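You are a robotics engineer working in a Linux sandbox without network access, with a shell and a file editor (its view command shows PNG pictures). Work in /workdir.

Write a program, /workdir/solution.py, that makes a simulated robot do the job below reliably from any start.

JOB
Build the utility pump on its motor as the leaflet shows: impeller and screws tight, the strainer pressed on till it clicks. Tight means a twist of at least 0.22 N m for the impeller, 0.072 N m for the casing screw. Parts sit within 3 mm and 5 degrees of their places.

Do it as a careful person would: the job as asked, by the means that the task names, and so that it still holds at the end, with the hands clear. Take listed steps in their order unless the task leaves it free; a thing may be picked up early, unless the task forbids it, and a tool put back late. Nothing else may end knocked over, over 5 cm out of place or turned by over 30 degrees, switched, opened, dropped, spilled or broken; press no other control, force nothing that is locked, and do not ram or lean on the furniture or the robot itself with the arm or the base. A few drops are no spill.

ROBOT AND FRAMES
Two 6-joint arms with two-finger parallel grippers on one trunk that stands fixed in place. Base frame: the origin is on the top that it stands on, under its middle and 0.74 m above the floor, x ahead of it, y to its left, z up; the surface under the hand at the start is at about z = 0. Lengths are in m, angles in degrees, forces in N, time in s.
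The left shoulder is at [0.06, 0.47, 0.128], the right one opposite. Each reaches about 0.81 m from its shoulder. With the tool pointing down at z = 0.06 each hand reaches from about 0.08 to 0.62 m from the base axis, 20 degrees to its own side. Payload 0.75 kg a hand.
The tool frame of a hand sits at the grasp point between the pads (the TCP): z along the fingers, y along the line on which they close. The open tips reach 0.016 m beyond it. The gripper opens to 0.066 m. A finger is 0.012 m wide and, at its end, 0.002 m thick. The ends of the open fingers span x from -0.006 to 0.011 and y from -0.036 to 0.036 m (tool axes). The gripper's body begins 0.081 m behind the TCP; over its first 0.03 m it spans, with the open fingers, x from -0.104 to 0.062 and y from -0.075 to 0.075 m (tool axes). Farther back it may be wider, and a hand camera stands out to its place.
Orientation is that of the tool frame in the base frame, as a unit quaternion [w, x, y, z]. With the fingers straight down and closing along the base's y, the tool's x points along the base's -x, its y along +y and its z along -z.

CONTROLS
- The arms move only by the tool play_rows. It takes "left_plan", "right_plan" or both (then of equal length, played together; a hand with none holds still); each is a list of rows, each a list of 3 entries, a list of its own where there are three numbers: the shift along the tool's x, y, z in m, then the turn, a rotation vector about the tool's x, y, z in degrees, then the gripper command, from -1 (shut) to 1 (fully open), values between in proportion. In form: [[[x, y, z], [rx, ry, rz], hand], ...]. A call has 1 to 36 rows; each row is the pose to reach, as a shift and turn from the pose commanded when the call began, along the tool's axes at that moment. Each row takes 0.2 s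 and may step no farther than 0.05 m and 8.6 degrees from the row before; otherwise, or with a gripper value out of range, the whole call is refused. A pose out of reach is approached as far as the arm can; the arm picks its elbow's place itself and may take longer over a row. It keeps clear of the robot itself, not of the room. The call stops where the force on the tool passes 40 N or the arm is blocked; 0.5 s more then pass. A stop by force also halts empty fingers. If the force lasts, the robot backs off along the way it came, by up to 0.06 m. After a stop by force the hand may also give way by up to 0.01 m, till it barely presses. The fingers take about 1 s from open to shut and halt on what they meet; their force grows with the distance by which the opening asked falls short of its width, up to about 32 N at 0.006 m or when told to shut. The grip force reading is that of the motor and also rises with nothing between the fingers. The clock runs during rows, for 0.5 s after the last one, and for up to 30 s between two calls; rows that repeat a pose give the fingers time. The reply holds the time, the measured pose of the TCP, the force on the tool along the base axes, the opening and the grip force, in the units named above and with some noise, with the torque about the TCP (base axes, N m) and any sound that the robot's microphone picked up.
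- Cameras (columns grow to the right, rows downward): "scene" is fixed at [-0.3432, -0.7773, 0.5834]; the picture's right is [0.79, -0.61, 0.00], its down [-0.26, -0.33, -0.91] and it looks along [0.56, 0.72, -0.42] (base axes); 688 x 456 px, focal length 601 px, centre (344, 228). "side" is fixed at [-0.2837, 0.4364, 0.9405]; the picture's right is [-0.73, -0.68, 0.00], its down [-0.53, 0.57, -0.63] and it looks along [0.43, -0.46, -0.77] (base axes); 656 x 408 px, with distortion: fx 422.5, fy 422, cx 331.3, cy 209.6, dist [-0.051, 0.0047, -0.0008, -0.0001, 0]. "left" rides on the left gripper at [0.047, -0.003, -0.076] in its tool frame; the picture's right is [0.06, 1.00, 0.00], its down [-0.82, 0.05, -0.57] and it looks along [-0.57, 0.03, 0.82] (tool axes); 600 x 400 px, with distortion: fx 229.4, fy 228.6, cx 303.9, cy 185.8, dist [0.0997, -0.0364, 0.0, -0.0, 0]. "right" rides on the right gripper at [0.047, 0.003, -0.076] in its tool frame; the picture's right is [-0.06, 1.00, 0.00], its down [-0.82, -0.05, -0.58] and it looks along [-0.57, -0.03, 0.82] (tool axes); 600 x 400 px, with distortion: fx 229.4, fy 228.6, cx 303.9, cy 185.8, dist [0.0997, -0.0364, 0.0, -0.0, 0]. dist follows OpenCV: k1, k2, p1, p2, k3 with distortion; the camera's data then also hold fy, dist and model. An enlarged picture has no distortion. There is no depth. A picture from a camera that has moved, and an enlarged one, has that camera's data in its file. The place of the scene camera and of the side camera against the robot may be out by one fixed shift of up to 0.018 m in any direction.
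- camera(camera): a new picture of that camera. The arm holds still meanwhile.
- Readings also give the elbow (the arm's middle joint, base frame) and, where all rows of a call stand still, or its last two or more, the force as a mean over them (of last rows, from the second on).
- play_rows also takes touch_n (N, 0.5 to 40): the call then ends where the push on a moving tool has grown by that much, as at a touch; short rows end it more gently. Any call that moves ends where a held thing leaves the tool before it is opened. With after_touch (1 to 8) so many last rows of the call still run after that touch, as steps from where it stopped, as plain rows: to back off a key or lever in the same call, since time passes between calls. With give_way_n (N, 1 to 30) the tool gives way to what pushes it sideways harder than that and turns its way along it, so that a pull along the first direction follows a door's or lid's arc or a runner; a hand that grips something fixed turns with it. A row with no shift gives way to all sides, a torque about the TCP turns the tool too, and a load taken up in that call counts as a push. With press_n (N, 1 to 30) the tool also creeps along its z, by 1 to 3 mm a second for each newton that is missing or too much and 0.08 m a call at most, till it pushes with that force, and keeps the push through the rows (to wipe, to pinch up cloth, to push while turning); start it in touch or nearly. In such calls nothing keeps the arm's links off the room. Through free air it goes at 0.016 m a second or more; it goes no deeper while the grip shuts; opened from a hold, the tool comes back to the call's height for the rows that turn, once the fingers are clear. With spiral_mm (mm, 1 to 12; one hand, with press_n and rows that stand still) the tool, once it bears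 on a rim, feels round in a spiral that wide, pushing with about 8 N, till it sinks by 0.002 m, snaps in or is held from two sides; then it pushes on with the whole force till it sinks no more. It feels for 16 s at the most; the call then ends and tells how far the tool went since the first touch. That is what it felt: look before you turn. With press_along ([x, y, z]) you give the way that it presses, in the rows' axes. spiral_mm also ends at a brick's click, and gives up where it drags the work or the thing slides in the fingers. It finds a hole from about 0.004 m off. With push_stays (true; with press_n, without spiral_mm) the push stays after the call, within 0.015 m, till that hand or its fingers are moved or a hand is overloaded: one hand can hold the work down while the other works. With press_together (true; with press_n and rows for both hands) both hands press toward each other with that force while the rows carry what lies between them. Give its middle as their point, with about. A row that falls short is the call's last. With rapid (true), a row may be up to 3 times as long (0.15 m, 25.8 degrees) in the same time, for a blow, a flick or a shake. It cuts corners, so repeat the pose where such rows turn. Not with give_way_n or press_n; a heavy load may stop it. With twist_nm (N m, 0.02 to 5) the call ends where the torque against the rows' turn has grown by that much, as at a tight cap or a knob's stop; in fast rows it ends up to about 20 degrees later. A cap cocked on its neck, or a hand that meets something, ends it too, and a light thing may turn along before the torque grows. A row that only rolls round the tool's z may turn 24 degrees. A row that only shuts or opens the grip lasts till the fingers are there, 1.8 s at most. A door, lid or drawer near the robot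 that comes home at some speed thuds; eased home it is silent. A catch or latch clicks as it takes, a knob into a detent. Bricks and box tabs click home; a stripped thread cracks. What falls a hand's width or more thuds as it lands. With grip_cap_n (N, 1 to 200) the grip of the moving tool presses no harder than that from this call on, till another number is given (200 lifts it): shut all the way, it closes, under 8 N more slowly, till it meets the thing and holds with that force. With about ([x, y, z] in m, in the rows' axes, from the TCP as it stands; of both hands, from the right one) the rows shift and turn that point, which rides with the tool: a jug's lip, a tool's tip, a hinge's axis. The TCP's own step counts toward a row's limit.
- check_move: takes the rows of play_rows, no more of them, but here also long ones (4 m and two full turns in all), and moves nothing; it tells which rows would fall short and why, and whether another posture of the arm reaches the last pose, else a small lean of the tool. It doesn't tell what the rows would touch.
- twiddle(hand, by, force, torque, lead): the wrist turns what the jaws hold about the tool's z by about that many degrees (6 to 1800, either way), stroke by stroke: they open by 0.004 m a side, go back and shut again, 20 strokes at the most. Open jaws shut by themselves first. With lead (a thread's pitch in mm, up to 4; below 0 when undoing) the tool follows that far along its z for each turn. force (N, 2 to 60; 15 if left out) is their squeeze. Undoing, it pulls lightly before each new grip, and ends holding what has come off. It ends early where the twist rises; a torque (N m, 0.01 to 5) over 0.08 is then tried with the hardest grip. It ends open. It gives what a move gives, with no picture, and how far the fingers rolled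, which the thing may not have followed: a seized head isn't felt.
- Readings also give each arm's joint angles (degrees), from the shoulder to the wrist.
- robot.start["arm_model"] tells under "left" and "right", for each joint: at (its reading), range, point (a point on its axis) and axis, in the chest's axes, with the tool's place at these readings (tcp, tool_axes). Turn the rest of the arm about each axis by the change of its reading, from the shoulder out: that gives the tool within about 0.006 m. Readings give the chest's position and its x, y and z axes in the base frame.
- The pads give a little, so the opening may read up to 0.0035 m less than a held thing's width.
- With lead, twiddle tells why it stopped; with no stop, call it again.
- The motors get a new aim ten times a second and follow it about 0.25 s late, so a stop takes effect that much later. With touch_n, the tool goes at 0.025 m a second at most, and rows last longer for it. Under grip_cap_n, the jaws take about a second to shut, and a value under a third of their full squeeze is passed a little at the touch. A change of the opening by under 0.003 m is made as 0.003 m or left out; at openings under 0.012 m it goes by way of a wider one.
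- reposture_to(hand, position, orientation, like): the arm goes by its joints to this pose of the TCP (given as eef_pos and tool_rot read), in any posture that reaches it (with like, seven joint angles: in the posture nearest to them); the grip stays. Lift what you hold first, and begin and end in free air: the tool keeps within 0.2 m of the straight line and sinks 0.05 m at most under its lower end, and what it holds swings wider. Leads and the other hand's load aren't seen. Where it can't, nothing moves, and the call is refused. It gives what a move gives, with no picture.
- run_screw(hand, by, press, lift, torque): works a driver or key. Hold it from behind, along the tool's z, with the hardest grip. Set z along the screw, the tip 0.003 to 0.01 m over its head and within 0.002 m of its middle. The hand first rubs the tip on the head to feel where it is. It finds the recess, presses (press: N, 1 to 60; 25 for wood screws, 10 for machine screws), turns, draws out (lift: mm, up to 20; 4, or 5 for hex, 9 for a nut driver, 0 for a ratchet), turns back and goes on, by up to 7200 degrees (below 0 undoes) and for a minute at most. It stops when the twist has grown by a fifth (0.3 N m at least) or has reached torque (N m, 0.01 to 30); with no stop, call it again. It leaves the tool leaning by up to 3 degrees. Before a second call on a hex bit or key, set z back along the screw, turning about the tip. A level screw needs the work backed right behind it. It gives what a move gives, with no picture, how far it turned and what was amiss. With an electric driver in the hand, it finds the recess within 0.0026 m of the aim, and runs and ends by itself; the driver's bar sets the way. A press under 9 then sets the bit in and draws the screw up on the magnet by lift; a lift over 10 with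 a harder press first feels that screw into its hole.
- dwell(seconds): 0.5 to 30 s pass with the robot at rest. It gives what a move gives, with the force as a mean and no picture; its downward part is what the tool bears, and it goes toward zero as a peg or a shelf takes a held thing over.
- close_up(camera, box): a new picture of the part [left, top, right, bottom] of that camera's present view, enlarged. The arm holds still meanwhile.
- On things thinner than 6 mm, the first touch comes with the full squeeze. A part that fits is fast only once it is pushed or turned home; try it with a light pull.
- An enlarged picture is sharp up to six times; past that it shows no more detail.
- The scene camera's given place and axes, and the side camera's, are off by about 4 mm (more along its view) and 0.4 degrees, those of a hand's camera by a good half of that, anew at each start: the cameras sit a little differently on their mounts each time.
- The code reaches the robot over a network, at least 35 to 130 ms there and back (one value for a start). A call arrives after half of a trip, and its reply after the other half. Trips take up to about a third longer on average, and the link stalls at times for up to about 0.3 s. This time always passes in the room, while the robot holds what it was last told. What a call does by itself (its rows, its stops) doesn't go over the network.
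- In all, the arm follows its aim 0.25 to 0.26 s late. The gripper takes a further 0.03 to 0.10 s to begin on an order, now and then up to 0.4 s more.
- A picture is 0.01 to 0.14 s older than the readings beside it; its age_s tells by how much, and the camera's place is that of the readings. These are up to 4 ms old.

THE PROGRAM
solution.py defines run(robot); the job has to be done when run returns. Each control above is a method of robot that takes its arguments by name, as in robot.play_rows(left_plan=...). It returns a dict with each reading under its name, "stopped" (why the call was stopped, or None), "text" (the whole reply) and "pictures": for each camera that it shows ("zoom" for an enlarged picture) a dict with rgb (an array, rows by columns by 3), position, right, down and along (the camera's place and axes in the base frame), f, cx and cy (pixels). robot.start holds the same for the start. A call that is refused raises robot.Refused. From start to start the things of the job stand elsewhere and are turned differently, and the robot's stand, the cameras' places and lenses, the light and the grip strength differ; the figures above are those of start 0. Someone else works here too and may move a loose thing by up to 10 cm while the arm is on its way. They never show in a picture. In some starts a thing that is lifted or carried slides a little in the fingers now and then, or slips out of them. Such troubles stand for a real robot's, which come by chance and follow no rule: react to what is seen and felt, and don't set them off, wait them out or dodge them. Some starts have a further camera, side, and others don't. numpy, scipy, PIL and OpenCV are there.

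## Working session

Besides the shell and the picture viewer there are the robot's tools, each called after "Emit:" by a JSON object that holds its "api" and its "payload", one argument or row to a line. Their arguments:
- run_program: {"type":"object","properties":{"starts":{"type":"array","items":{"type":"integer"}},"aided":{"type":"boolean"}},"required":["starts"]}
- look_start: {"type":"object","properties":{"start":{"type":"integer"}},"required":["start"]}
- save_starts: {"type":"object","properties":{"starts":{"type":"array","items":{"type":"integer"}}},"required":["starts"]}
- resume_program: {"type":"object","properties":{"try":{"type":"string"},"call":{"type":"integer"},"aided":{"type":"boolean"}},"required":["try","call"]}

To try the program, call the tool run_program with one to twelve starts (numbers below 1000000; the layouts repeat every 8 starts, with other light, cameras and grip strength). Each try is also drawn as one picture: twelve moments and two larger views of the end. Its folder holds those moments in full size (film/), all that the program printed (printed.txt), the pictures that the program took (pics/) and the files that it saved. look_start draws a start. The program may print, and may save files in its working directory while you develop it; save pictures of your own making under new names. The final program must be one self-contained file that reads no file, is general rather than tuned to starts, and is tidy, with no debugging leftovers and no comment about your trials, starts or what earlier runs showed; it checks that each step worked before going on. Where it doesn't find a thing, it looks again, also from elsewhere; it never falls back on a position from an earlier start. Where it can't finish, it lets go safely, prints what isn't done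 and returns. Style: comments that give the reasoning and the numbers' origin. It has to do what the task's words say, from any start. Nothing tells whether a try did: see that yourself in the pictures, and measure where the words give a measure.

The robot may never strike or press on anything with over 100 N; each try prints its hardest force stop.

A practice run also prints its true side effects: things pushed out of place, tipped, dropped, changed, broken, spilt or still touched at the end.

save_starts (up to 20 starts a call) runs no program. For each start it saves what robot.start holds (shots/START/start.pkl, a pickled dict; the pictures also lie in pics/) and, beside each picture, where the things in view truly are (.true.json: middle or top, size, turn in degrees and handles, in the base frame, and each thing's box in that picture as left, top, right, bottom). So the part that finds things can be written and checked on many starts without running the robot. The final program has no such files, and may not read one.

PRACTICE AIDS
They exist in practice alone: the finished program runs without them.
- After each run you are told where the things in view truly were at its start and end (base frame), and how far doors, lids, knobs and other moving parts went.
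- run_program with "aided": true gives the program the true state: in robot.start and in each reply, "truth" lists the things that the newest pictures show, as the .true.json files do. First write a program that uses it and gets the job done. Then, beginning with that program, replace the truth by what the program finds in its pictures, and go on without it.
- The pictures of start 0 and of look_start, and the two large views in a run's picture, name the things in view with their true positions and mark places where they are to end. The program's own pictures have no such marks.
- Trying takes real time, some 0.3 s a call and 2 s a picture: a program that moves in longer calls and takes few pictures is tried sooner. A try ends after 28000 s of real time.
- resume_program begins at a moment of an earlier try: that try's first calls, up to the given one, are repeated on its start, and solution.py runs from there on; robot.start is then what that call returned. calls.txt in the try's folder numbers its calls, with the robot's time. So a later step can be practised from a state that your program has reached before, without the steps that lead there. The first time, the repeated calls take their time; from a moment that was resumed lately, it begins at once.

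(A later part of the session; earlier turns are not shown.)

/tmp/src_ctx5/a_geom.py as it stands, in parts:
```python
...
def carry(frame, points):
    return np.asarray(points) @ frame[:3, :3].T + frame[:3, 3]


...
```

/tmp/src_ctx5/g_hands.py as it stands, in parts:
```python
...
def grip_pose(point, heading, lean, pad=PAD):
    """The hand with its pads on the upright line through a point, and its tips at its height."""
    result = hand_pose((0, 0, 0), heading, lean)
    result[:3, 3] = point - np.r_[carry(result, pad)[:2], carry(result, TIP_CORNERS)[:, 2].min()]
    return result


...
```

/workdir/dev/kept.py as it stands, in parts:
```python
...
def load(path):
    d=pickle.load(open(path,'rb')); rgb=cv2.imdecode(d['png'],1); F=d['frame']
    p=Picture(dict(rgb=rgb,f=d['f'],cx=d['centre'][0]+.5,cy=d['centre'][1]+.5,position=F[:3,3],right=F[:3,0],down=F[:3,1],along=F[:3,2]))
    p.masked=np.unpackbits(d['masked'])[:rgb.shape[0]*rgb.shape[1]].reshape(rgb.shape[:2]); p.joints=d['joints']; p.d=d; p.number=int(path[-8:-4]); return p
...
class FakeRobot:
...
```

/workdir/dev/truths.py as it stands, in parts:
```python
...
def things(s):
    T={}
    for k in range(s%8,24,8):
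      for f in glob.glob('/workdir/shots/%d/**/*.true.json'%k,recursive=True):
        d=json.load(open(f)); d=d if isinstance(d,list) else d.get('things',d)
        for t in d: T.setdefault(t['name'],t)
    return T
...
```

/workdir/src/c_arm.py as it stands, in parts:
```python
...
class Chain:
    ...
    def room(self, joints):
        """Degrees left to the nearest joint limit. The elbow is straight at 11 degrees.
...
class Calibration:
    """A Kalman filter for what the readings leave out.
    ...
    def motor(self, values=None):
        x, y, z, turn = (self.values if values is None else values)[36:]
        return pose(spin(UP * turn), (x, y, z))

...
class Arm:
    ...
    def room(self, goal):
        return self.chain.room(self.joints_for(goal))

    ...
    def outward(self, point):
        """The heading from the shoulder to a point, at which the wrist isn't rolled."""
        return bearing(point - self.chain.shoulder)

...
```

```bash
cd /workdir; cat dev/exp.py dev/sess.py dev/truths.py dev/kept.py; echo ------; cat solution.py
```

```text
import sys; sys.path[:0]=['/workdir/src','/workdir/dev']
from g_hands import *
from sess import *
NAMES={SEAT:'seal seat',SEAL:'shaft seal',IMPELLER:'impeller',GASKET:'casing gasket',CASING:'volute casing',STRAINER:'inlet strainer',DRIVER:'stubby screwdriver'}
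HELD=(0.002,0.001,0.002,2,2,.1)
def tr(robot,part): 
    return [(np.round(p*1000),y,t) for p,y,t in truth(robot,NAMES[part] if part in NAMES else part)]
def take(c,a,part,tips=0.003,pad=PAD,lean=0,off=lambda place,h:np.zeros(3),headings=HEADINGS,width=None,cap=200,shut=0):
    robot=c.robot
    for rep in range(3):
        place=c.places[part]; P=place[:3,3]; out=c.outward(a,P)
        a.grip=min(1,2*((2*part.radius if width is None else width)+0.024)/OPENING-1)
        gs=[grip_pose(P+UP*tips+off(place,out+h),out+h,lean,pad) for h in headings]
        k=c.travel(a,[shift(z=0.04)@g for g in gs],without=(part,)); h=out+headings[k]
        size=2.4*part.radius+0.025
        turns=[t-bearing(place[:3,0]) for t in part.turns] if len(part.turns)>1 else (0,)
        seen=c.locate(a,part.shape,place,size,0.02,(0.005,0.005,0.003,.5,.5,4),turns); P=seen.place[:3,3]; log(P*1000)
        if seen.score>0.3: break
        robot.camera(camera='side'); P,yaw,_=truth(robot,NAMES[part])[0]; c.places[part]=shift(P[0]-0.008,P[1],part.rests)@turn_z(yaw+90)
    g=grip_pose(P+UP*tips+off(seen.place,h),h,lean,pad)
    a.land(shift(z=part.height-tips+0.004)@g,within=0.001)
    seen=c.locate(a,part.shape,upright(seen.place),size-0.01,spread=(0.005,0.005,0.003,.5,.5,2)); P=seen.place[:3,3]; log(P*1000)
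    g=grip_pose(P+UP*tips+off(seen.place,h),h,lean,pad)
    a.sink_to(g[2,3]); log('at grasp',gap(g,a.tool)[:3]*1000,a.force)
    a.open_to(shut,grip_cap_n=cap); log('shut',a.opening,a.reply[a.name+'_gripper_force'],gap(g,a.tool)[:3]*1000,a.force)
    held=inverse(a.tool)@upright(seen.place); held[1,3]=(inverse(g)@seen.place)[1,3]
    a.rise(0.03)
    seen=c.locate(a,part.shape,a.tool@held,size-0.012,0.004,HELD[:5]+(3,)); held=inverse(a.tool)@seen.place; log('held',held[:3,3]*1000,held[:3,2])
    c.loads[a.name]=(part,held); del c.places[part]
    return held
def rel(c,a,held):
    T=inverse(c.motor)@a.tool@held; return np.r_[T[:3,3]*1000,np.degrees(T[:2,2]),bearing(T[:3,0])]
def over(c,a,held,z,heading,lean=0):
    T=hand_pose((0,0,0),heading,lean); T[:3,:3]=swing((T@held)[:3,2],UP)@T[:3,:3]
    T[:3,3]=c.motor[:3,3]+UP*z-carry(T,held[:3,3]); return T
def see_on_motor(c,a,part,z,size=0.08):
    seen=c.locate(a,part.shape,c.motor@shift(z=z),size,0.006,(0.003,0.003,0.005,4,4,4),part.turns)
    T=inverse(c.motor)@seen.place; log('on motor',T[:3,3]*1000,np.degrees(T[:2,2]),'%.1f'%bearing(T[:3,0]),tr(c.robot,part)); return seen
def roll(a,to,pace=23,grip=None,**kw):
    d=np.radians(to)-a.aim[5]; n=int(abs(np.degrees(d))/pace)+1; e=np.eye(6)[5]
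    return a.play([a.aim+e*d*(i+1)/n for i in range(n)],grip,**kw)
def twist(a): return float(-a.torque@a.tool[:3,2])
def over2(c,a,held,z,heading,lean=0,yaw=None):
    T=over(c,a,held,z,heading,lean)
    if yaw is not None:
        P=T@held; T=c.motor@shift(z=z)@turn_z(yaw)@inverse(held)
    return T
def push_down(c,a,axis,floor,most=30,point=np.array([0,0,TIPS]),step=5,least=10):
    """axis: hand pose at which `point` is at height floor"""
    force=0; last=99
    def lean_on(force,ahead,seconds=0.6):
        z=max(carry(a.tool,point)[2]-ahead,floor); q=a.joints_for(shift(z=z-floor)@axis); goal=q+a.lead+a.strain(q,force); n=round(seconds/0.2)
        a.play([a.aim+(goal-a.aim)*min(1,(i+1)/n) for i in range(n+2)]); log('push',force,(carry(a.tool,point)-carry(axis,point))*1000,a.force,a.torque)
    for i in range(20):
        lean_on(force,0.006); z=carry(a.tool,point)[2]
        if last-z<0.0025:
            if z<floor+0.001 and force>=least or force>=most: break
            force+=step
        last=z
    lean_on(-3,0)
def see_screw(c,a,guess,picture=None,screens=(),tilts=range(-12,13,3),size=0.04):
    p=picture or a.snap(carry(guess,(0,0,-0.018)),size); m=p.masked.copy(); p.masked[:]=0
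    sc=[(h,inverse(p.frame)@pl) for h,pl in screens]; best=Fit(inverse(p.frame)@guess,0,0); y=a.tool[:3,1]
    for t in tilts:
        g=inverse(p.frame)@pose(spin(y*np.radians(t))@guess[:3,:3],guess[:3,3])
        f=spot(p,SCREW.shape,g,0.004,(0.0015,0.0015,0.0015,2,2,.1),screens=sc,level=False)
        if f.score>best.score: best=f
    best=fit(p,SCREW.shape,best.place,(0.002,0.002,0.002,3,3,.1),(3,2,1.5,1.5),sc)
    show(p,[(SCREW.shape,best.place,sc)],'screw %.2f %d'%(best.score,best.count)); p.masked=m
    best.place=p.frame@best.place; best.picture=p; h=inverse(a.tool)@best.place
    log('  screw %.2f'%best.score,'head',h[:3,3]*1000,'tip',carry(h,(0,0,-SHANK))*1000,np.degrees(h[:2,2])); return best
def pick_screw(c,a,k,lean=0):
    H=c.places[HOLDER]; sc=[(HOLDER.shape,H)]; s=H@HOLDER_HOLES[k]; out=c.outward(a,s[:3,3]); a.grip=2*0.024/OPENING-1
    hs=[out+h for h in HEADINGS]; D=0.004
    j=c.travel(a,[shift(z=0.025)@grip_pose(s[:3,3]-UP*D,h,lean) for h in hs],without=(HOLDER,)); h=hs[j]
    s=c.locate(a,SCREW.shape,s,0.05,0.008,(0.002,0.002,0.001,2,2,.1),screens=sc,middle=-0.01).place
    g=grip_pose(s[:3,3]-UP*D,h,lean); a.land(shift(z=0.013)@g,PAD,0.0006)
    s=c.locate(a,SCREW.shape,s,0.04,0.004,(0.001,0.001,0.001,2,2,.1),screens=sc,middle=-0.01).place
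    g=grip_pose(s[:3,3]-UP*D,h,lean); a.sink_to(g[2,3]); log('at grasp',gap(g,a.tool)[:3]*1000,a.force)
    a.open_to(0,grip_cap_n=200); log('shut',a.opening,a.reply[a.name+'_gripper_force'],gap(g,a.tool)[:3]*1000,a.force)
    held=inverse(a.tool)@see_screw(c,a,s,screens=sc,tilts=(0,)).place; g=a.tool
    a.rise(0.012,0.004); log('lifted',(a.tool-g)[:3,3]@g[:3,:3]*1000,a.force)
    a.sink(-0.02,0.004); log('lifted',(a.tool-g)[:3,3]@g[:3,:3]*1000,a.force)
    held=inverse(a.tool)@see_screw(c,a,a.tool@held).place
    c.loads[a.name]=(SCREW,held@shift(z=-SHANK)); a.sink(-0.02,0.01); return held
def insert_screw(c,a,held,E,h,lean=0):
    def tip(): return carry(held,(0,0,-SHANK))
    def above(z):
        T=hand_pose((0,0,0),h,lean); T[:3,:3]=swing((T@held)[:3,2],UP)@T[:3,:3]; T[:3,3]=E+UP*z-carry(T,tip()); return T
    c.travel(a,[above(0.03)])
    for z in (0.016,0.006,0.006,0.006):
        a.land(above(z),tip(),0.0005 if z<0.01 else 0.0015)
        p=a.snap(E+UP*0.022,0.045)
        held=inverse(a.tool)@see_screw(c,a,a.tool@held,p,tilts=(0,)).place
        e=c.locate(a,EAR_TOP,shift(*E),0,0.004,(0.002,0.002,0.0001,.3,.3,.1),screens=[(SCREW.shape,a.tool@held)],picture=p); E=e.place[:3,3]
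        miss=carry(a.tool,tip())-E; log('tip-hole',miss*1000)
        if z<0.01 and np.hypot(*miss[:2])<0.0006: break
    for d in (0.012,0.012):
        a.sink(d); log('sunk',(carry(a.tool,tip())-E)*1000,a.force)
        s=see_screw(c,a,a.tool@held,screens=[(EAR_TOP,shift(*E))],tilts=(-4,0,4)); held=inverse(a.tool)@s.place; log('in',(carry(a.tool,tip())-E)*1000)
    a.open_to(0.02); del c.loads[a.name]; a.rise(0.012)
    s=c.locate(a,SCREW.shape,shift(*E+UP*0.006),0.04,0.008,(0.001,0.001,0.004,1,1,.1),screens=[(EAR_TOP,shift(*E))]); log('rests',(s.place[:3,3]-E)*1000)
    return E
def ear_screw(c,a,E,z,size=0.03):
    p=a.snap(E+UP*0.004,size)
    s=c.locate(a,SCREW.shape,shift(*E+UP*z),0,0.003,(0.0015,0.0015,0.002,.3,.3,.1),screens=[(EAR_TOP,shift(*E))],picture=p)
    return s
def at_roll(a,P,degs):
    T=hand_pose(P,bearing(P-a.chain.shoulder)); q=a.joints_for(T); q[5]=np.radians(degs); T2=a.tool_at(q)
    return hand_pose(P,bearing(-T2[:3,0]))
def correct(a,want,point,to,gain=1.0,grip=None):
    """move the aim by what `point` misses `want` (as it will be at roll `to`), rolling to `to`"""
    q=a.joints.copy(); q[5]=np.radians(to); e=want-carry(a.tool_at(q),point)
    frame,moves=a.chain.walk(q+a.errors()[1]); dq=np.linalg.solve(moves,np.r_[e@frame[:3,:3]*gain,0,0,0]); dq[5]=0
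    return e,dq
def see_driver(c,a,held,tag=''):
    p=a.snap(carry(a.tool@held,(0,0,0.045)),0.06); p.masked[:]=0
    gs=[inverse(a.mount)@shift(z=z)@pose(spin([0,np.radians(t),0]))@held for t in np.arange(-6,6.1,1.5) for z in (-0.006,-0.003,0,0.003)]
    s=Fit(gs[0],0,0)
    for _,pl,ray in slide_search(p,DRIVER.shape,gs,0.004,(),6,2.0):
        f=fit(p,DRIVER.shape,pose(pl[:3,:3],ray*pl[2,3]),(0.003,0.002,0.004,3,2,4),(10,7,5,3,2,1.5,1.5))
        if f.score*f.count>s.score*s.count: s=f
    show(p,[(DRIVER.shape,s.place)],tag+' %.2f'%s.score); hh=a.mount@s.place
    log(tag,'held %.2f'%s.score,hh[:3,3]*1000,np.degrees(hh[:2,2]),'%.1f'%bearing(hh[:3,0]),'open',a.opening); return hh
def take_driver(c,a,D,H=0.085,fore=0.0):
    c.places[DRIVER]=D; c.places[STAND]=shift(*D[:2,3]); out=c.outward(a,D[:3,3])
    c.travel(a,[a.view(D[:3,3]+UP*0.06,0.2,out,10,12)],grip=1,without=(DRIVER,STAND))
    seen=c.locate(a,DRIVER.shape,upright(D),0.1,0.02,(0.003,0.003,0.0005,1.5,1.5,6),range(0,180,10),middle=0.06,screens=[(STAND.shape,shift(*D[:2,3]))]); D=seen.place; log(D[:3,3]*1000,D[:3,2],bearing(D[:3,0]))
    S=c.locate(a,STAND.shape,shift(*D[:2,3]),0.1,0.006,(0.003,0.003,0.001,.3,.3,4),range(0,90,5),screens=[(DRIVER.shape,D)],picture=seen.picture).place; log('stand',S[:3,3]*1000)
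    h=out+wrap(bearing(D[:3,0])-out,180)
    def grip(D,up):
        T=hand_pose((0,0,0),h); T[:3,:3]=swing(UP,D[:3,2])@T[:3,:3]; T[:3,3]=carry(D,(0,0,H+up)); return T@shift(x=-fore)
    c.travel(a,[grip(D,0.05)],grip=0.7,without=(DRIVER,STAND))
    a.land(grip(D,0.025),within=0.001)
    seen=c.locate(a,DRIVER.shape,D,0.08,0.006,(0.002,0.002,0.0005,1,1,3),middle=0.07,screens=[(STAND.shape,S)]); D=seen.place; log(D[:3,3]*1000,D[:3,2],bearing(D[:3,0]))
    a.land(grip(D,0.008),within=0.0005); g=grip(D,0); a.sink_to(g[2,3]); log('at grasp',gap(g,a.tool)[:3]*1000,a.force)
    a.open_to(0,grip_cap_n=200); log('shut',a.opening,a.reply[a.name+'_gripper_force'],gap(g,a.tool)[:3]*1000,a.force)
    held=see_driver(c,a,inverse(a.tool)@D,'shut'); g=a.tool
    a.rise(0.015,0.004); a.sink(-0.035,0.004); log('lifted',(a.tool-g)[:3,3]@g[:3,:3]*1000,a.force)
    held=see_driver(c,a,held,'lifted'); c.loads[a.name]=(DRIVER,held); del c.places[DRIVER]; c.places[STAND]=S
    return held
import sys; sys.path[:0]=['/workdir/src','/workdir/dev']
import pickle,os,glob,importlib,copyreg
from a_log import *
import d_parts
def _part(n): return getattr(d_parts,n)
def _red(p): return _part,([k for k,v in vars(d_parts).items() if v is p][0],)
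copyreg.pickle(d_parts.Part,_red)
def save(c,tag,**extra):
    r=c.robot; c.robot=None
    for a in c.arms: a.robot=None
    pickle.dump((c,STATE['n'],extra),open('ck_%s.pkl'%tag,'wb')); log('CHECKPOINT',tag,'call',STATE['n']); print('checkpoint',tag,'call',STATE['n'])
    c.robot=r
    for a in c.arms: a.robot=r
def restore(robot,run,tag,cls=None):
    c,n,extra=pickle.load(open(glob.glob('/workdir/runs/%s*/ck_%s.pkl'%(run,tag))[0],'rb')); STATE['n']=n
    if cls: c.__class__=cls
    c.robot=robot
    for a in c.arms: a.robot=robot
    c.extra=extra
    return c
def truth(robot,name):
    import numpy as np
    return [(np.array(t['centre']),t['yaw'],t['tilt']) for t in robot.truth if t['name']==name]
import json,glob,numpy as np
def things(s):
    T={}
    for k in range(s%8,24,8):
      for f in glob.glob('/workdir/shots/%d/**/*.true.json'%k,recursive=True):
        d=json.load(open(f)); d=d if isinstance(d,list) else d.get('things',d)
        for t in d: T.setdefault(t['name'],t)
    return T
if __name__=='__main__':
  for s in range(8):
    T=things(s); l=T.get('leaflet')
    print(s,' '.join('%s(%d,%d,%d)'%(k.split()[-1][:6] if 'holder' not in k else k[:4]+'H',t['centre'][0]*1000,t['centre'][1]*1000,t['yaw']) for k,t in sorted(T.items())))
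    if not l: continue
    c=np.array(l['centre'][:2]); a=np.radians(l['yaw']); n=np.array([-np.sin(a),np.cos(a)]); u=np.array([np.cos(a),np.sin(a)])
    print('    ',[(k[:8],int(-(np.array(t['centre'][:2])-c)@n*1000),int((np.array(t['centre'][:2])-c)@u*1000)) for k,t in T.items() if k!='leaflet' and -(np.array(t['centre'][:2])-c)@n<0.27])
from dbg import *
from f_cell import *
def load(path):
    d=pickle.load(open(path,'rb')); rgb=cv2.imdecode(d['png'],1); F=d['frame']
    p=Picture(dict(rgb=rgb,f=d['f'],cx=d['centre'][0]+.5,cy=d['centre'][1]+.5,position=F[:3,3],right=F[:3,0],down=F[:3,1],along=F[:3,2]))
    p.masked=np.unpackbits(d['masked'])[:rgb.shape[0]*rgb.shape[1]].reshape(rgb.shape[:2]); p.joints=d['joints']; p.d=d; p.number=int(path[-8:-4]); return p
def kp(run,n): return load(glob.glob('/workdir/runs/%s*/kept/%04d.pkl'%(run,n))[0])
class FakeRobot:
    def __init__(s,n): s.start=pickle.load(open('/workdir/shots/%d/start.pkl'%n,'rb'))
------
import sys; sys.path[:0]=['/workdir/src','/workdir/dev']
from exp import *
e5=np.eye(6)[5]
def see_drv(c,a,held,p):
    p.masked[:]=0; sp=(0.003,0.002,0.004,3,2,4)
    s=fit(p,DRIVER.shape,inverse(a.mount)@held,sp,(10,7,5,3,2,1.5,1.5))
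    if s.score<0.58:
        H=held[2,3]
        gs=[inverse(a.mount)@shift(z=z)@pose(spin([0,np.radians(t),0]))@pose(np.diag([1.,-1,-1]),(0,0,H))@turn_z(180*(held[0,0]<0)) for t in np.arange(-7.5,7.6,1.5) for z in (-0.008,-0.005,-0.002,0.001)]
        for _,pl,ray in slide_search(p,DRIVER.shape,gs,0.004,(),6,2.0):
            f=fit(p,DRIVER.shape,pose(pl[:3,:3],ray*pl[2,3]),sp,(10,7,5,3,2,1.5,1.5))
            if f.score*f.count>s.score*s.count: s=f
    show(p,[(DRIVER.shape,s.place)],' %.2f'%s.score); hh=a.mount@s.place
    log('held %.2f'%s.score,hh[:3,3]*1000,np.degrees(hh[:2,2]),'open',a.opening); return hh
def run(robot):
    robot=Spy(robot); c=restore(robot,'029','inall'); L,R=c.arms; a=R
    for x in c.arms: x.note(robot.start)
    S=dict(held=take_driver(c,a,shift(0.046,-0.286,0.005),0.083,0.0))
    heads=[carry(c.motor,np.r_[ear,45.5]*MM) for ear in EARS]
    def tru(k): return [(round(p[2]*1000),y,t) for p,y,t in truth(robot,'casing screw') if np.hypot(*(p-heads[k])[:2])<0.02]
    def work(k,strokes,force,pace,limit=None):
        out=c.outward(a,heads[k])
        def above(z,lean,tip=None):
            T=hand_pose((0,0,0),out,lean)@turn_z(-140); T[:3,3]=heads[k]+UP*(0.0041+z)-T[:3,:3]@(S['held'][:3,3] if tip is None else tip); return T
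        lean=[l for l in range(0,20) if a.room(above(0.028,l))>1][0]; log('=== ear',k,'lean',lean)
        def where(tag):
            tip=carry(a.tool,S['held'][:3,3])-heads[k]-UP*0.0041; log(tag,tip*1000,a.force,'twist %.2f'%twist(a),'roll %.1f %.1f'%(np.degrees(a.joints[5]),np.degrees(a.aim[5])),a.opening); return tip
        c.travel(a,[above(0.028,lean)])
        a.land(above(0.022,lean),S['held'][:3,3],0.002)
        for stroke in range(strokes):
            p=a.snap(carry(a.tool@S['held'],(0,0,0.04)),0.065); S['held']=held=see_drv(c,a,S['held'],p)
            s=c.locate(a,SCREW.shape,shift(*heads[k]),0,0.004,(0.0015,0.0015,0.0004,.3,.3,.1),screens=[(DRIVER.shape,a.tool@held),(EAR_TOP,shift(*heads[k][:2],0.1393))],picture=p); log(tru(k))
            if s.score>0.4: heads[k]=s.place[:3,3]
            a.land(above(0.003,lean),held[:3,3],0.0007); hover=a.aim.copy(); z=where('over')[2]
            down=a.sinking(a.joints); seat=hover+down*(z+0.0045)
            a.play([hover+(seat-hover)*(i+1)/3 for i in range(3)]+[seat+a.strain(a.joints,force)*min(1,(i+1)/2) for i in range(3)]); tip=where('pressed')
            axis=np.array([0,0,held[2,3]])
            centre=a.joints_for(above(0,lean,axis))-a.joints_for(above(0,lean))
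            stopped=False
            if np.hypot(*tip[:2])<0.0025 and -0.008<tip[2]<-0.0025:
                goal=a.aim+centre; n=int(275/pace)+1
                for first in range(0,n,33):
                    stopped=not a.play([goal+e5*np.radians(275*first/n)]+[goal+e5*np.radians(275*min(1,(i+1)/n)) for i in range(first,min(n+1,first+33))],**({'twist_nm':limit} if limit else {})); where('rolled')
                    if stopped: break
                heads[k]=heads[k]-UP*0.0008*(np.degrees(a.joints[5]-hover[5]))/360
                if stopped:
                    goal[5]=a.joints[5]
                    for step in range(1,6 if k else 26):
                        a.play([goal+e5*np.radians(step*(1.5 if step<6 else 3))-(step>5)*e5*np.radians(7.5)]*2); a.snap(heads[k],0.03); where('more'); log(tru(k))
                        if 'crack' in a.reply['text']: break
            else: log('MISSED')
            up=hover+centre-down*0.011-0.6*FRICTION*np.clip(down*0.01/np.radians(0.25),-1,1); up[5]=a.joints[5]
            a.play([a.aim+(up-a.aim)*(i+1)/3 for i in range(3)]); where('risen')
            roll(a,np.degrees(hover[5])); a.play([a.aim])
            if a.opening<0.029: raise Trouble('lost')
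            if stopped: break
    work(2,7,7,22); work(1,7,7,22); work(0,7,7,22); save(c,'down',S=S,heads=heads)
    work(2,4,12,8,0.08); work(1,4,12,8,0.08); save(c,'two',S=S,heads=heads); work(0,4,12,8,0.08)
    save(c,'tight',S=S,heads=heads)
```

```bash
cd /workdir; for r in 019 021 025 026; do echo "=== $r"; cat runs/${r}_start15/solution.py | grep -v '^import\|^from' | cut -c1-330; done
```

```text
=== 019
def run(robot):
    robot=Spy(robot); c=restore(robot,'015','cal'); L,R=c.arms; a=L
    for part,foot in ((SEAT,0),(SEAL,0.010)):
        held=take(c,a,part,0.005)
        out=c.outward(a,c.motor[:3,3])
        c.travel(a,[over(c,a,held,0.05,out)]); c.read_motor(a)
        a.land(over(c,a,held,SHAFT_TOP+0.004,out),held[:3,3],0.0006); c.read_motor(a)
        seen=c.locate(a,part.shape,a.tool@held,0.035,0.004,HELD); log('part over motor',(inverse(c.motor)@seen.place)[:3,3]*1000)
        axis=over(c,a,held,foot,out)
        def lean_on(force,ahead,seconds):
            z=max(rel(c,a,held)[2]*MM-ahead,foot); q=a.joints_for(shift(z=z-foot)@axis); goal=q+a.lead+a.strain(q,force); n=round(seconds/0.2)
            a.play([a.aim+(goal-a.aim)*min(1,(i+1)/n) for i in range(n+2)]); log('push',force,rel(c,a,held),a.force,a.torque)
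        force=0; last=99
        for i in range(20):
            lean_on(force,0.006,0.6); z=rel(c,a,held)[2]
            if last-z<2.5:
                if z<foot*1000+1 and force>=10 or force>=30: break
                force+=5
            last=z
        c.locate(a,part.shape,a.tool@held,0.05,0.004,HELD)
        lean_on(-3,0,0.6)
        a.open_to(2*part.radius+0.012); del c.loads[a.name]; log('opened',rel(c,a,held),a.force); a.rise(0.04); c.read_motor(a)
        seen=c.locate(a,part.shape,c.motor@shift(z=foot),0.05); log('placed',(inverse(c.motor)@seen.place)[:3,3]*1000,tr(robot,part))
        c.built.append((part.shape,shift(z=foot)))
    save(c,'seals')
    part=IMPELLER
    held=take(c,a,part,0.0015,np.zeros(3))
    c.travel(a,[over(c,a,held,0.06,out)]); c.read_motor(a)
    a.land(over(c,a,held,SHAFT_TOP+0.004,out),held[:3,3],0.0006); c.read_motor(a)
    seen=c.locate(a,part.shape,a.tool@held,0.07,0.004,HELD); log('part over motor',(inverse(c.motor)@seen.place)[:3,3]*1000)
    F0=a.force[2]
    for i in range(16):
        a.sink(0.002); log('sink',rel(c,a,held),a.force)
        if a.force[2]-F0>6: break
    c.locate(a,part.shape,a.tool@held,0.07,0.004,HELD)
    save(c,'imp')
=== 021
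def run(robot):
    robot=Spy(robot); c=restore(robot,'019','imp'); L,R=c.arms; a=L; part=IMPELLER; I=np.eye(4)
    def st(t): log(t,'j5 %.1f aim %.1f twist %.2f'%(np.degrees(a.joints[5]),np.degrees(a.aim[5]),twist(a)),rel(c,a,I)[:5],a.force,'%.4f'%a.opening,a.reply[a.name+'_gripper_force'])
    a.sink(-0.006); st('begin')
    roll(a,-120,12); st('first')
    a.open_to(0.066); a.rise(0.02); a.anchor(); del c.loads['left']; c.read_motor(a); see_on_motor(c,a,part,0.026)
    out=c.outward(a,c.motor[:3,3])
    a.land(hand_pose(c.motor[:3,3]+UP*0.055,out+90)); a.sink_to(0.1+0.022+0.016); st('landed')
    for k in range(14):
        a.open_to(0,grip_cap_n=15); st('shut')
        ok=roll(a,-90,12,twist_nm=0.1); st('stroke')
        if not ok: break
        if k%2: see_on_motor(c,a,part,0.024)
        a.open_to(0.066); roll(a,90)
    see_on_motor(c,a,part,0.022)
    save(c,'snug')
    for k in range(30):
        roll(a,np.degrees(a.aim[5])-3); st('step')
    see_on_motor(c,a,part,0.022)
=== 025
def run(robot):
    robot=Spy(robot); c=restore(robot,'024','gasket'); L,R=c.arms; a=L; I=np.eye(4); part=GASKET
    M=c.motor[:3,3]; out=c.outward(a,M)
    for h,side in ((out,90),(out,-90)):
        g=grip_pose(M+polar(0.047,h+side,0.0036),h,0)
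        c.travel(a,[shift(z=0.045)@g],grip=-1); a.land(shift(z=0.014)@g,within=0.0007)
        push_down(c,a,g,0.1036,20)
        a.rise(0.05); c.travel(a,[a.view(M,0.2,out,0,17)],grip=1); c.read_motor(a); see_on_motor(c,a,part,0.003,0.125)
    c.travel(a,[hand_pose((0.22,0.3,0.25),-45)])
    save(c,'gasket')
    a=R; out=c.outward(a,M)
    for lean in (0,10,20,30):
        log(lean,[round(a.room(grip_pose(M+UP*z,out,lean))) for z in (0.037,0.06,0.08,0.1)])
=== 026
def run(robot):
    robot=Spy(robot); c=restore(robot,'025','gasket'); L,R=c.arms; a=R; I=np.eye(4); part=CASING
    M=c.motor[:3,3]; P=c.places[part][:3,3]; out=c.outward(a,P)
    c.travel(a,[a.view(P+UP*0.03,0.22,out,0,17)],grip=1)
    seen=c.locate(a,part.shape,c.places[part],0.17,0.02,(0.005,0.005,0.003,.5,.5,4),range(-20,21,5),middle=0.03); c.places[part]=upright(seen.place)
    h=c.outward(a,M)-bearing(c.motor[:3,0])+bearing(seen.place[:3,0])
    held=take(c,a,part,0.038,width=0.0376,headings=[h-out])
    def goal(z): return c.motor@shift(z=z)@inverse(held)
    c.travel(a,[goal(0.055)]); c.read_motor(a)
    def again():
        seen=c.locate(a,part.shape,a.tool@held,0.15,0.004,(0.002,0.002,0.004,3,3,2),middle=0.025); h=inverse(a.tool)@seen.place; log('held',h[:3,3]*1000,np.degrees(h[:2,2]),bearing(h[:3,0])); return h
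    held=again(); c.loads[a.name]=(part,held)
    a.land(goal(0.036),held[:3,3],0.0008); c.read_motor(a); held=again()
    a.land(goal(0.016),held[:3,3],0.0006); log('low',rel(c,a,held)); again()
    save(c,'caselow',held=held)
    push_down(c,a,goal(0.0036),0.1036,25,held[:3,3],least=15); log('down',rel(c,a,held)); again()
    a.open_to(0.055); del c.loads[a.name]; a.rise(0.03)
    for dh in (-40,40):
        c.travel(a,[a.view(M+UP*0.02,0.22,c.outward(a,M)+dh,l,17) for l in (20,30)],grip=1)
        seen=c.locate(a,part.shape,c.motor@shift(z=0.004),0.17,0.004,(0.002,0.002,0.004,2,2,2),middle=0.015)
        T=inverse(c.motor)@seen.place; log('on motor',T[:3,3]*1000,np.degrees(T[:2,2]),'%.2f'%bearing(T[:3,0]),tr(c.robot,part))
    c.built.append((part.shape,shift(z=0.0036))); c.built_top=0.054
    save(c,'casing')
```

```bash
cd /workdir; for r in 029 031; do echo "=== $r"; cat runs/${r}_start15/solution.py | grep -v '^import\|^from' | cut -c1-330; done; ls runs | tail -22; python3 dev/truths.py | cut -c1-420
```

```text
=== 029
def run(robot):
    robot=Spy(robot); c=restore(robot,'028','in1'); L,R=c.arms; a=R; Es=c.extra['Es']; a.note(robot.start)
    ears=[carry(c.motor,(*np.array(e)*MM,0.0388)) for e in EARS]
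    for k,ear,lean in ((1,0,16),(0,1,24)):
        held=pick_screw(c,a,k,lean)
        Es.append(insert_screw(c,a,held,ears[ear],c.outward(a,ears[ear]),lean)); a.sink(-0.03,0.01)
        log(tr(robot,'casing screw'))
        save(c,'in%d'%len(Es),Es=Es)
    c.travel(a,[a.view(c.motor[:3,3]+UP*0.04,0.22,c.outward(a,c.motor[:3,3]),l,17) for l in (20,30)],grip=1)
    seen=c.locate(a,CASING.shape,c.motor@shift(z=0.004),0.15,0.004,(0.002,0.002,0.004,2,2,2),middle=0.03)
    T=inverse(c.motor)@seen.place; log('on motor',T[:3,3]*1000,np.degrees(T[:2,2]),'%.2f'%bearing(T[:3,0]))
    c.travel(a,[hand_pose((0.22,-0.3,0.25),0)])
    save(c,'inall',Es=Es)
=== 031
def run(robot):
    robot=Spy(robot); c=restore(robot,'029','inall'); L,R=c.arms; a=L; Es=c.extra['Es']
    for x in c.arms: x.note(robot.start)
    E=carry(c.motor,(*np.array(EARS[1])*MM,0.0388)); P=np.array([0.003,0,TIPS])
    a.grip=2*0.02/OPENING-1
    c.travel(a,[at_roll(a,E+UP*(TIPS+0.03),90)])
    s=ear_screw(c,a,E,0.0062); log('head',(s.place[:3,3]-E)*1000); S=s.place[:3,3].copy(); S[2]=E[2]
    g=at_roll(a,S+UP*(TIPS+0.014),90); g=g@shift(x=-0.003)
    a.land(g,P,0.0008); a.sink_to(E[2]+0.0055,P)
    def st(tag): log(tag,'S in tool',carry(inverse(a.tool),S)[:2]*1000,'z %.2f'%((carry(a.tool,P)-E)[2]*1000),'lag %.2f twist %.3f'%(np.degrees(a.aim[5]-a.joints[5]),twist(a)),'open %.1f %.0f'%(a.opening*1000,a.reply[a.name+'_gripper_force']),a.force)
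    z=0.0062; e5=np.eye(6)[5]
    for k in range(20):
        want=S+UP*max(z-0.001,0.001)
        for i in range(5):
            e,dq=correct(a,want,P,90); et=e@a.tool[:3,:3]
            if abs(et[0])<0.0018 and abs(et[1])<0.0018 and -0.001<e[2]<(0.002 if z>0.003 else 0.0008): break
            a.play([a.aim+dq-e5*0.06,a.aim+dq,a.aim+dq]); st(' fix')
        if k%3==0 or k>13:
            s=ear_screw(c,a,E,z); log('head',(s.place[:3,3]-E)*1000,'expected %.1f'%(z*1000),tr(robot,'casing screw')[:1]); S[:2]=s.place[:2,3]
        if k==13: save(c,'nearly',E=E,S=S)
        a.open_to(0,grip_cap_n=200); st('shut %d'%k)
        if a.opening<0.006: break
        ok=roll(a,-90,twist_nm=0.1); st('turned'); z=max(0,z-0.0004)
        if not ok: break
        a.open_to(0.0135); roll(a,90); st('back')
    s=ear_screw(c,a,E,z); log('head',(s.place[:3,3]-E)*1000,tr(robot,'casing screw')[:1])
    save(c,'turned',E=E,S=S)
024_start15
025_start15
026_start15
027_start15
028_start15
029_start15
030_start15
031_start15
032_start15
033_start15
034_start15
035_start15
036_start15
037_start15
038_start15
039_start15
040_start15
041_start15
042_start15
043_start15
044_start15
045_start15
0 gasket(201,363,-90) screw(72,-126,-109) drivH(40,-302,-73) rest(201,363,-90) impell(110,167,-81) strain(256,-388,-78) leafle(408,125,-85) seat(115,262,-110) seal(4,246,-70) screwd(38,-299,97) casing(290,-226,-85)
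     [('casing g', 185, -255), ('volute c', 148, 339), ('inlet st', 196, 497), ('gasket r', 185, -255)]
1 gasket(249,423,-83) screw(55,-118,-82) drivH(20,-313,-109) rest(249,423,-83) impell(261,263,-94) strain(196,-399,-112) seat(8,202,-55) seal(176,189,-99) screwd(20,-310,61) casing(189,-217,-84)
2 box(611,-420,-96) gasket(202,328,-91) screw(-7,-103,-58) drivH(27,-302,-93) rest(202,328,-91) impell(98,315,-79) strain(139,-339,-66) leafle(393,154,-90) seat(16,224,-117) seal(-83,243,-115) screwd(26,-298,78) casing(175,-173,-73)
     [('casing g', 191, -174), ('volute c', 218, 326), ('inlet st', 254, 493), ('gasket r', 191, -174), ('bearing ', -217, 574)]
3 gasket(202,353,-91) screw(41,-136,-55) drivH(64,-312,-118) rest(202,353,-91) impell(28,124,-103) strain(194,-350,-104) leafle(449,-73,-93) seat(17,243,-60) seal(64,308,-68) screwd(64,-308,52) casing(230,-197,-76)
     [('casing g', 268, -412), ('volute c', 212, 135), ('inlet st', 240, 289), ('gasket r', 268, -412)]
4 gasket(268,395,-85) screw(38,-95,-108) drivH(65,-312,-83) rest(268,395,-85) impell(149,254,-116) strain(189,-363,-59) leafle(492,158,-105) seat(24,257,-53) seal(137,185,-53) screwd(63,-309,87) casing(294,-206,-81)
     [('volute c', 97, 402), ('inlet st', 157, 581)]
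5 gasket(137,-291,116) screw(271,126,121) drivH(243,464,95) rest(137,-291,116) impell(32,-110,116) strain(175,374,74) screH(251,161,121) seat(197,-154,93) seal(112,-61,96) screwd(245,461,-95) casing(16,265,106)
6 gasket(265,391,-97) screw(93,-132,-113) drivH(39,-315,-89) rest(265,391,-97) impell(30,162,-52) strain(204,-348,-83) leafle(490,-71,-79) screH(77,-168,-113) seat(107,207,-118) seal(58,297,-61) screwd(37,-312,81) casing(233,-204,-71)
     [('casing g', 132, -496), ('gasket r', 132, -496)]
7 gasket(231,377,-128) screw(17,-115,-76) drivH(52,-287,-87) rest(231,377,-128) impell(257,225,-76) strain(228,-396,-61) leafle(476,140,-79) screH(27,-154,-76) seat(36,229,-107) seal(-38,166,-94) screwd(50,-284,83) casing(281,-207,-89)
     [('casing g', 195, -279), ('volute c', 257, 303), ('impeller', 198, -125), ('gasket r', 195, -279)]
```

```bash
cd /workdir; for r in 015 024; do echo "=== $r"; cat runs/${r}_start15/solution.py | grep -v '^import\|^from' | cut -c1-330; done; echo; cat runs/012_start16/solution.py | cut -c1-300; cat dev/t14.py dev/t13.py | cut -c1-260; python3 - <<'E'
import sys; sys.path[:0]=['/workdir/dev']
from truths import *
T=things(0)
for k,t in T.items(): print(k,{a:b for a,b in t.items() if a not in('name','box')})
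E
```

```text
=== 015
NAMES={SEAT:'seal seat',SEAL:'shaft seal',IMPELLER:'impeller',GASKET:'casing gasket',CASING:'volute casing',STRAINER:'inlet strainer',DRIVER:'stubby screwdriver'}
def run(robot):
    robot=Spy(robot); c=Hands(robot); L,R=c.arms
    for p,n in NAMES.items():
        P,yaw,_=truth(robot,n)[0]; c.places[p]=shift(P[0],P[1],p.rests)@turn_z(yaw+90)
    c.places[HOLDER]=shift(0.027,-0.154,0)@turn_z(-76)
    for a in c.arms: c.read_fingers(a)
    c.find_motor(L); c.calibrate(L); c.travel(L,[hand_pose((0.22,0.3,0.25),-45)])
    c.calibrate(R); c.travel(R,[hand_pose((0.22,-0.3,0.25),45)])
    save(c,'cal')
    a=L
    for part,foot in ((SEAT,0),(SEAL,0.010)):
        P=c.places[part][:3,3]; out=c.outward(a,P)
        a.grip=2*(2*part.radius+0.024)/OPENING-1
        gs=[grip_pose(P+UP*0.003,out+h,0) for h in HEADINGS]
        k=c.travel(a,[shift(z=0.04)@g for g in gs],without=(part,)); h=out+HEADINGS[k]
        seen=c.locate(a,part.shape,c.places[part],0.05,0.02); P=seen.place[:3,3]; log(P*1000)
        g=grip_pose(P+UP*0.003,h,0)
        a.land(shift(z=0.011)@g,within=0.001)
        seen=c.locate(a,part.shape,upright(seen.place),0.04); P=seen.place[:3,3]; log(P*1000)
        g=grip_pose(P+UP*0.003,h,0)
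        a.sink_to(g[2,3]); log('at grasp',gap(g,a.tool)[:3]*1000,a.force)
        a.open_to(0); log('shut',a.opening,a.reply['left_gripper_force'],gap(g,a.tool)[:3]*1000,a.force)
        held=inverse(a.tool)@upright(seen.place); held[1,3]=0
        a.rise(0.03)
        seen=c.locate(a,part.shape,a.tool@held,0.035,0.004,(0.002,0.001,0.002,2,2,.1)); held=inverse(a.tool)@seen.place; log('held',held[:3,3]*1000,held[:3,2])
        c.loads[a.name]=(part,held); del c.places[part]
        M=c.motor[:3,3]; out=c.outward(a,M)
        def over(z):
            T=hand_pose((0,0,0),out,0); T[:3,3]=c.motor[:3,3]+UP*z-carry(T,held[:3,3]); return T
        c.travel(a,[over(0.05)]); c.read_motor(a)
        a.land(over(SHAFT_TOP+0.004),held[:3,3],0.0006); c.read_motor(a)
        seen=c.locate(a,part.shape,a.tool@held,0.035,0.004,(0.002,0.001,0.002,2,2,.1)); log('part over motor',(inverse(c.motor)@seen.place)[:3,3]*1000)
        for i in range(16):
            a.sink(0.0025); p=(inverse(c.motor)@a.tool@held)[:3,3]; log('sink',p*1000,a.force)
            if i==0: F0=a.force[2]
            if a.force[2]-F0>12: break
        c.locate(a,part.shape,a.tool@held,0.05,0.004,(0.002,0.001,0.002,2,2,.1))
        a.open_to(2*part.radius+0.012); del c.loads[a.name]; a.rise(0.04); c.read_motor(a)
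        seen=c.locate(a,part.shape,c.motor@shift(z=foot),0.05); log('placed',(inverse(c.motor)@seen.place)[:3,3]*1000,truth(robot,NAMES[part]))
        c.built.append((part.shape,shift(z=foot)))
    save(c,'seals')
=== 024
def run(robot):
    robot=Spy(robot); c=restore(robot,'021','snug'); L,R=c.arms; a=L; I=np.eye(4)
    a.open_to(0.066); a.rise(0.04); a.anchor(); c.built.append((IMPELLER.shape,shift(z=0.022))); c.built_top=0.034
    part=GASKET; P=c.places[part][:3,3]; out=c.outward(a,P)
    c.travel(a,[a.view(P,0.2,out,0,17)],grip=1)
    seen=c.locate(a,part.shape,c.places[part],0.14,0.02); c.places[part]=upright(seen.place)
    rails=c.locate(a,RAILS,seen.place,0.14,0.003,(0.001,0.001,0.001,.1,.1,3),range(0,180,3),picture=seen.picture,screens=[(part.shape,seen.place)])
    yaw=bearing(rails.place[:3,0]); log('rails',yaw)
    held=take(c,a,part,-0.004,off=lambda place,h:polar(0.0462,h+90),width=-0.006,headings=[wrap(yaw-out,90)])
    out=c.outward(a,c.motor[:3,3])
    c.travel(a,[over(c,a,held,0.05,out)]); c.read_motor(a)
    seen=c.locate(a,part.shape,a.tool@held,0.13,0.004,(0.002,0.002,0.004,5,5,.1)); held=inverse(a.tool)@seen.place; log('held',held[:3,3]*1000,held[:3,2]); c.loads['left']=(part,held)
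    a.land(over(c,a,held,0.022,out),held[:3,3],0.0006); c.read_motor(a)
    seen=c.locate(a,part.shape,a.tool@held,0.13,0.004,HELD); log('part over motor',(inverse(c.motor)@seen.place)[:3,3]*1000)
    a.sink_to(0.1+0.0105,(0,0,TIPS)); log('low',rel(c,a,held),a.force)
    c.locate(a,part.shape,a.tool@held,0.13,0.004,HELD)
    a.open_to(0.013); del c.loads['left']; log('opened',rel(c,a,held),a.force,a.opening); a.rise(0.05)
    c.travel(a,[a.view(c.motor[:3,3],0.2,out,0,17)],grip=1); c.read_motor(a)
    see_on_motor(c,a,part,0.001,0.125)
    c.built.append((part.shape,I))
    c.travel(a,[hand_pose((0.22,0.3,0.25),-45)])
    save(c,'gasket')

import sys; sys.path[:0]=['/workdir/src','/workdir/dev']
from f_cell import *
from a_log import Spy
import pickle,traceback
def run(robot):
    robot=Spy(robot); c=Cell(robot); L,R=c.arms
    for a in c.arms: log(c.read_fingers(a))
    c.find_motor(L)
    for a,s in ((L,1),(R,-1)):
        c.calibrate(a)
        for x,y,h in ((0.25,0.1,-90),(0.25,0.25,-90),(0.25,0.4,-90),(0.1,0.25,0),(0.2,0.2,0),(0.2,0.3,0),(0.1,0.22,-90),(0.22,0.42,0)):
            try: c.travel(a,[hand_pose((x,y*s,z),h*s,l) for z,l in ((0.29,0),(0.26,0),(0.29,15))])
            except Trouble as e: log(e); continue
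            p=a.snap(); show(p,[],'survey')
        c.travel(a,[c.homes[a.name]])
from kept import *
O=pickle.load(open('obs12.pkl','rb')); ims=[]
for s,n in ((18,20),(23,67)):
    o=[o for o in O[s][0] if o[5]==n][0]; p=kp(f'012_start{s}',n); ims.append(draw(p,[(MOTOR,o[3])],scale=3,gamma=1,flip=True)[100:1188,200:1650])
sheet(ims,'../v/a.png',1,1)
from kept import *
from scipy.optimize import least_squares
O=pickle.load(open('obs12.pkl','rb'))
sig=np.sqrt(np.diag(Calibration().doubt))[:18]
def levers(arm,q):
    T,J=arm.chain.walk(q)
    # height gained by hand's centre of mass per radian of each joint
    com=np.array([-0.01,0,-0.11]); return T[2,:3]@(J[:3]+np.cross(J[3:].T,com).T)
for mode in ('none','grav','grav+scale'):
  allr=[];ks=[];table=[]
  for s,(obs,vals) in O.items():
    for name in ('left','right'):
        cal=Calibration(); arm=Arm(FakeRobot(s),name,cal); ob=[o for o in obs if o[1]==name]; F=arm.first
        LV=[levers(arm,o[2]) for o in ob]; L0=np.mean(LV[1:],0)
        def res(x,raw=False):
            v=np.zeros(40); v[F:F+18]=x[:18]; v[36:]=x[18],x[19],0.1,x[20]; r=[]
            for o,l in zip(ob,LV):
                if o[0]=='f':
                    if not raw: r.append(gap(inverse(arm.errors(v)[2]),o[3])/np.r_[[0.0003]*3,[0.02]*3])
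                    continue
                q=o[2]-(x[21:27]*(l-L0) if mode!='none' else 0)
                p=o[3].copy(); p[:3,3]*=1+(x[27] if 'scale' in mode else 0)
                g=gap(inverse(arm.camera_at(q,v))@cal.motor(v),p)
                r.append(g if raw else np.linalg.solve(np.linalg.cholesky(np.linalg.inv(o[4])+np.diag(np.r_[[0.15*MM]*3,np.radians([0.12]*3)]**2)),g))
            if raw: return np.array(r)*np.r_[[1e3]*3,[57.3]*3]
            return np.r_[np.concatenate(r),x[:18]/sig,x[21:27]/0.3,x[27]/0.01]
        x=np.r_[vals[F:F+18],vals[36],vals[37],vals[39],np.zeros(7)]
        r=least_squares(res,x,x_scale=np.r_[sig,.01,.01,.01,[.1]*6,.01]); R=res(r.x,True); allr.append(R); ks.append(np.r_[r.x[21:27],r.x[27]*100])
        if mode=='none' and name=='right' and s in (16,23): print(s,'\n',np.c_[R,np.degrees([o[2] for o in ob[1:]])])
  print(mode,'rms',np.sqrt(np.mean(np.vstack(allr)**2,0)))
  if mode!='none': print(np.array(ks))
seal seat {'centre': [0.115, 0.262, 0.005], 'size': [0.022, 0.022, 0.01], 'yaw': -110.0, 'tilt': 0, 'foot_top_z': [0.0, 0.01]}
shaft seal {'centre': [0.004, 0.246, 0.006], 'size': [0.019, 0.019, 0.011], 'yaw': -70.0, 'tilt': 0, 'foot_top_z': [0.0, 0.011]}
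casing gasket {'centre': [0.201, 0.363, 0.016], 'size': [0.098, 0.098, 0.004], 'yaw': -90.0, 'tilt': 0, 'foot_top_z': [0.014, 0.018]}
volute casing {'centre': [0.29, -0.226, 0.025], 'size': [0.136, 0.117, 0.05], 'yaw': -85.0, 'tilt': 0, 'foot_top_z': [0.0, 0.05]}
impeller {'centre': [0.11, 0.167, 0.006], 'size': [0.055, 0.055, 0.012], 'yaw': -81.0, 'tilt': 0, 'foot_top_z': [0.0, 0.012]}
casing screw {'centre': [0.072, -0.126, 0.029], 'size': [0.009, 0.009, 0.049], 'yaw': -109.0, 'tilt': 0, 'foot_top_z': [0.004, 0.053]}
inlet strainer {'centre': [0.256, -0.388, 0.012], 'size': [0.052, 0.052, 0.024], 'yaw': -78.0, 'tilt': 0, 'foot_top_z': [0.0, 0.024]}
leaflet {'centre': [0.408, 0.125, 0.133], 'size': [0.42, 0.193, 0.265], 'yaw': -85.0, 'tilt': 0, 'foot_top_z': [0.0, 0.265]}
gasket rest {'centre': [0.201, 0.363, 0.007], 'size': [0.06, 0.11, 0.014], 'yaw': -90.0, 'tilt': 0, 'foot_top_z': [0.0, 0.014]}
stubby screwdriver {'centre': [0.038, -0.299, 0.054], 'size': [0.095, 0.036, 0.033], 'yaw': 97.0, 'tilt': 83, 'foot_top_z': [0.005, 0.104], 'handles': [[0.038, -0.303, 0.08]]}
driver holder {'centre': [0.04, -0.302, 0.018], 'size': [0.06, 0.06, 0.036], 'yaw': -73.0, 'tilt': 0, 'foot_top_z': [0.0, 0.036]}
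```

View /workdir/start0/pics/000_scene.png

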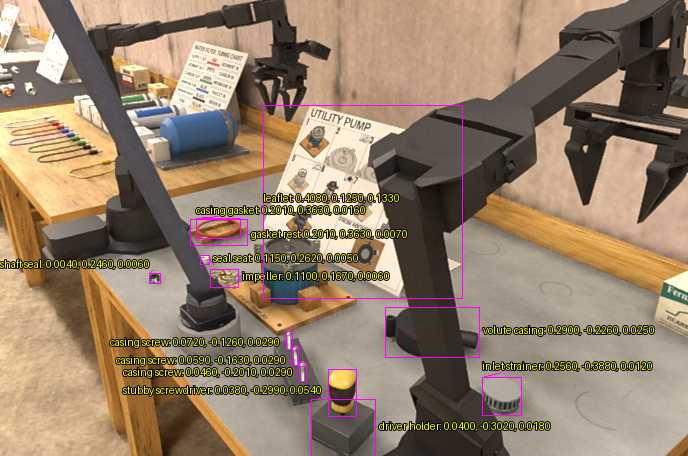

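```bash
cd /workdir/dev; cat > t31.py <<'E'
import sys; sys.path[:0]=['/workdir/src','/workdir/dev']
from kept import *
from g_hands import *
from truths import things
import glob,pickle
MOT=[(.172,.029,0),(.183,.032,0),(.123,.081,0),(.180,.028,0),(.183,.030,0),(.130,.070,180),(.172,.031,0),(.170,.031,0)]
for s in range(8):
    T=things(s); cal=Calibration()
    cal.values=pickle.load(open(sorted(glob.glob('/workdir/runs/012_start%d/kept/*.pkl'%(16+s)))[-1],'rb'))['values']
    arms=[Arm(FakeRobot(16+s),n,cal) for n in ('left','right')]; M=cal.motor()[:3,3]
    print('L',s,M,'%.0f'%np.degrees(cal.values[39]))
    for name,tips,z0,z1 in (('seal seat',.005,.005,.04),('shaft seal',.005,.015,.04),('impeller',.0015,.022,.04),('casing gasket',.01,.01,.04),('volute casing',.038,.04,.075),('inlet strainer',.008,.05,.075)):
        P=np.r_[T[name]['centre'][:2],tips]; out=''
        for a in arms:
            r=[(a.room(grip_pose(P+UP*.02,a.outward(P),l)),a.room(grip_pose(M+UP*z1,a.outward(M),l))) for l in (0,8,16,24)]
            if max(min(x) for x in r)>0: out+=' %s '%a.name[0]+' '.join('%3.0f/%3.0f'%x for x in r)
        if s in(0,2,5): print('   %-15s'%name,out)
    for a in arms:
        if s in(0,2,5): print('   ears',a.name[0],[[round(a.room(grip_pose(carry(cal.motor(),np.r_[e,z]*MM),a.outward(carry(cal.motor(),np.r_[e,z]*MM)),l))) for z,l in ((45,0),(95,0),(95,16),(95,24),(95,32),(125,0),(125,10),(125,20))] for e in EARS])
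E
python3 t31.py
```

```text
L 0 [0.17 0.03 0.1 ] -0
   seal seat        l  34/ 42  29/ 53  24/ 60  18/ 65
   shaft seal       l  37/ 42  32/ 53  26/ 60  21/ 65
   impeller         l  52/ 42  46/ 53  40/ 60  34/ 65 r -180/ 27 -180/ 39   7/ 50  22/ 55
   casing gasket    l  28/ 42  23/ 53  18/ 60  13/ 65
   volute casing    r  62/ 19  55/ 32  49/ 44  43/ 54
   inlet strainer   r  35/ 19  29/ 32  24/ 44  18/ 54
   ears l [[39, 29, 52, 61, 68, 22, 38, 50], [46, 37, 57, 67, 66, 31, 43, 56], [33, 21, 45, 55, 64, 10, 29, 44]]
   ears r [[17, -2, 34, 46, 55, -180, 15, 33], [-6, -180, 23, 37, 48, -180, -12, 22], [43, 34, 56, 65, 72, 28, 42, 55]]
L 1 [0.18 0.03 0.1 ] 0
L 2 [0.12 0.08 0.1 ] 1
   seal seat        l  41/ 49  35/ 58  29/ 68  23/ 63
   shaft seal       l  44/ 49  38/ 58  33/ 68  27/ 63
   impeller         l  24/ 49  19/ 58  15/ 68  10/ 63
   casing gasket    l  32/ 49  27/ 58  22/ 68  16/ 63
   volute casing    l -180/ 42 -180/ 52 -180/ 62  15/ 68 r  58/-180  52/ 11  46/ 28  39/ 41
   inlet strainer   r  24/-180  20/ 11  15/ 28  10/ 41
   ears l [[47, 37, 58, 68, 67, 32, 44, 57], [50, 41, 58, 62, 56, 35, 46, 57], [44, 35, 56, 67, 73, 29, 42, 56]]
   ears r [[-180, -180, 17, 33, 44, -180, -180, 17], [-180, -180, -180, 16, 32, -180, -180, -180], [30, 18, 43, 53, 62, 7, 27, 42]]
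L 3 [0.18 0.03 0.1 ] 0
L 4 [0.18 0.03 0.1 ] -0
L 5 [0.13 0.07 0.1 ] -180
   seal seat        l -180/ 44 -180/ 54   6/ 65  22/ 66 r  60/  7  54/ 26  47/ 39  41/ 49
   shaft seal       l  28/ 44  34/ 54  39/ 65  43/ 66 r  51/  7  56/ 26  60/ 39  55/ 49
   impeller         l   6/ 44  23/ 54  30/ 65  35/ 66 r  59/  7  57/ 26  51/ 39  44/ 49
   casing gasket    r  31/  7  26/ 26  21/ 39  15/ 49
   volute casing    l  38/ 38  33/ 48  27/ 58  22/ 68
   inlet strainer   l  24/ 38  20/ 48  15/ 58  10/ 68
   ears l [[44, 34, 54, 65, 66, 29, 41, 54], [38, 29, 51, 63, 71, 22, 37, 51], [46, 36, 55, 65, 60, 31, 42, 54]]
   ears r [[9, -180, 29, 42, 52, -180, 5, 28], [30, 18, 43, 53, 63, 6, 27, 42], [-180, -180, -180, 17, 33, -180, -180, -180]]
L 6 [0.17 0.03 0.1 ] 0
L 7 [0.17 0.03 0.1 ] 0
```

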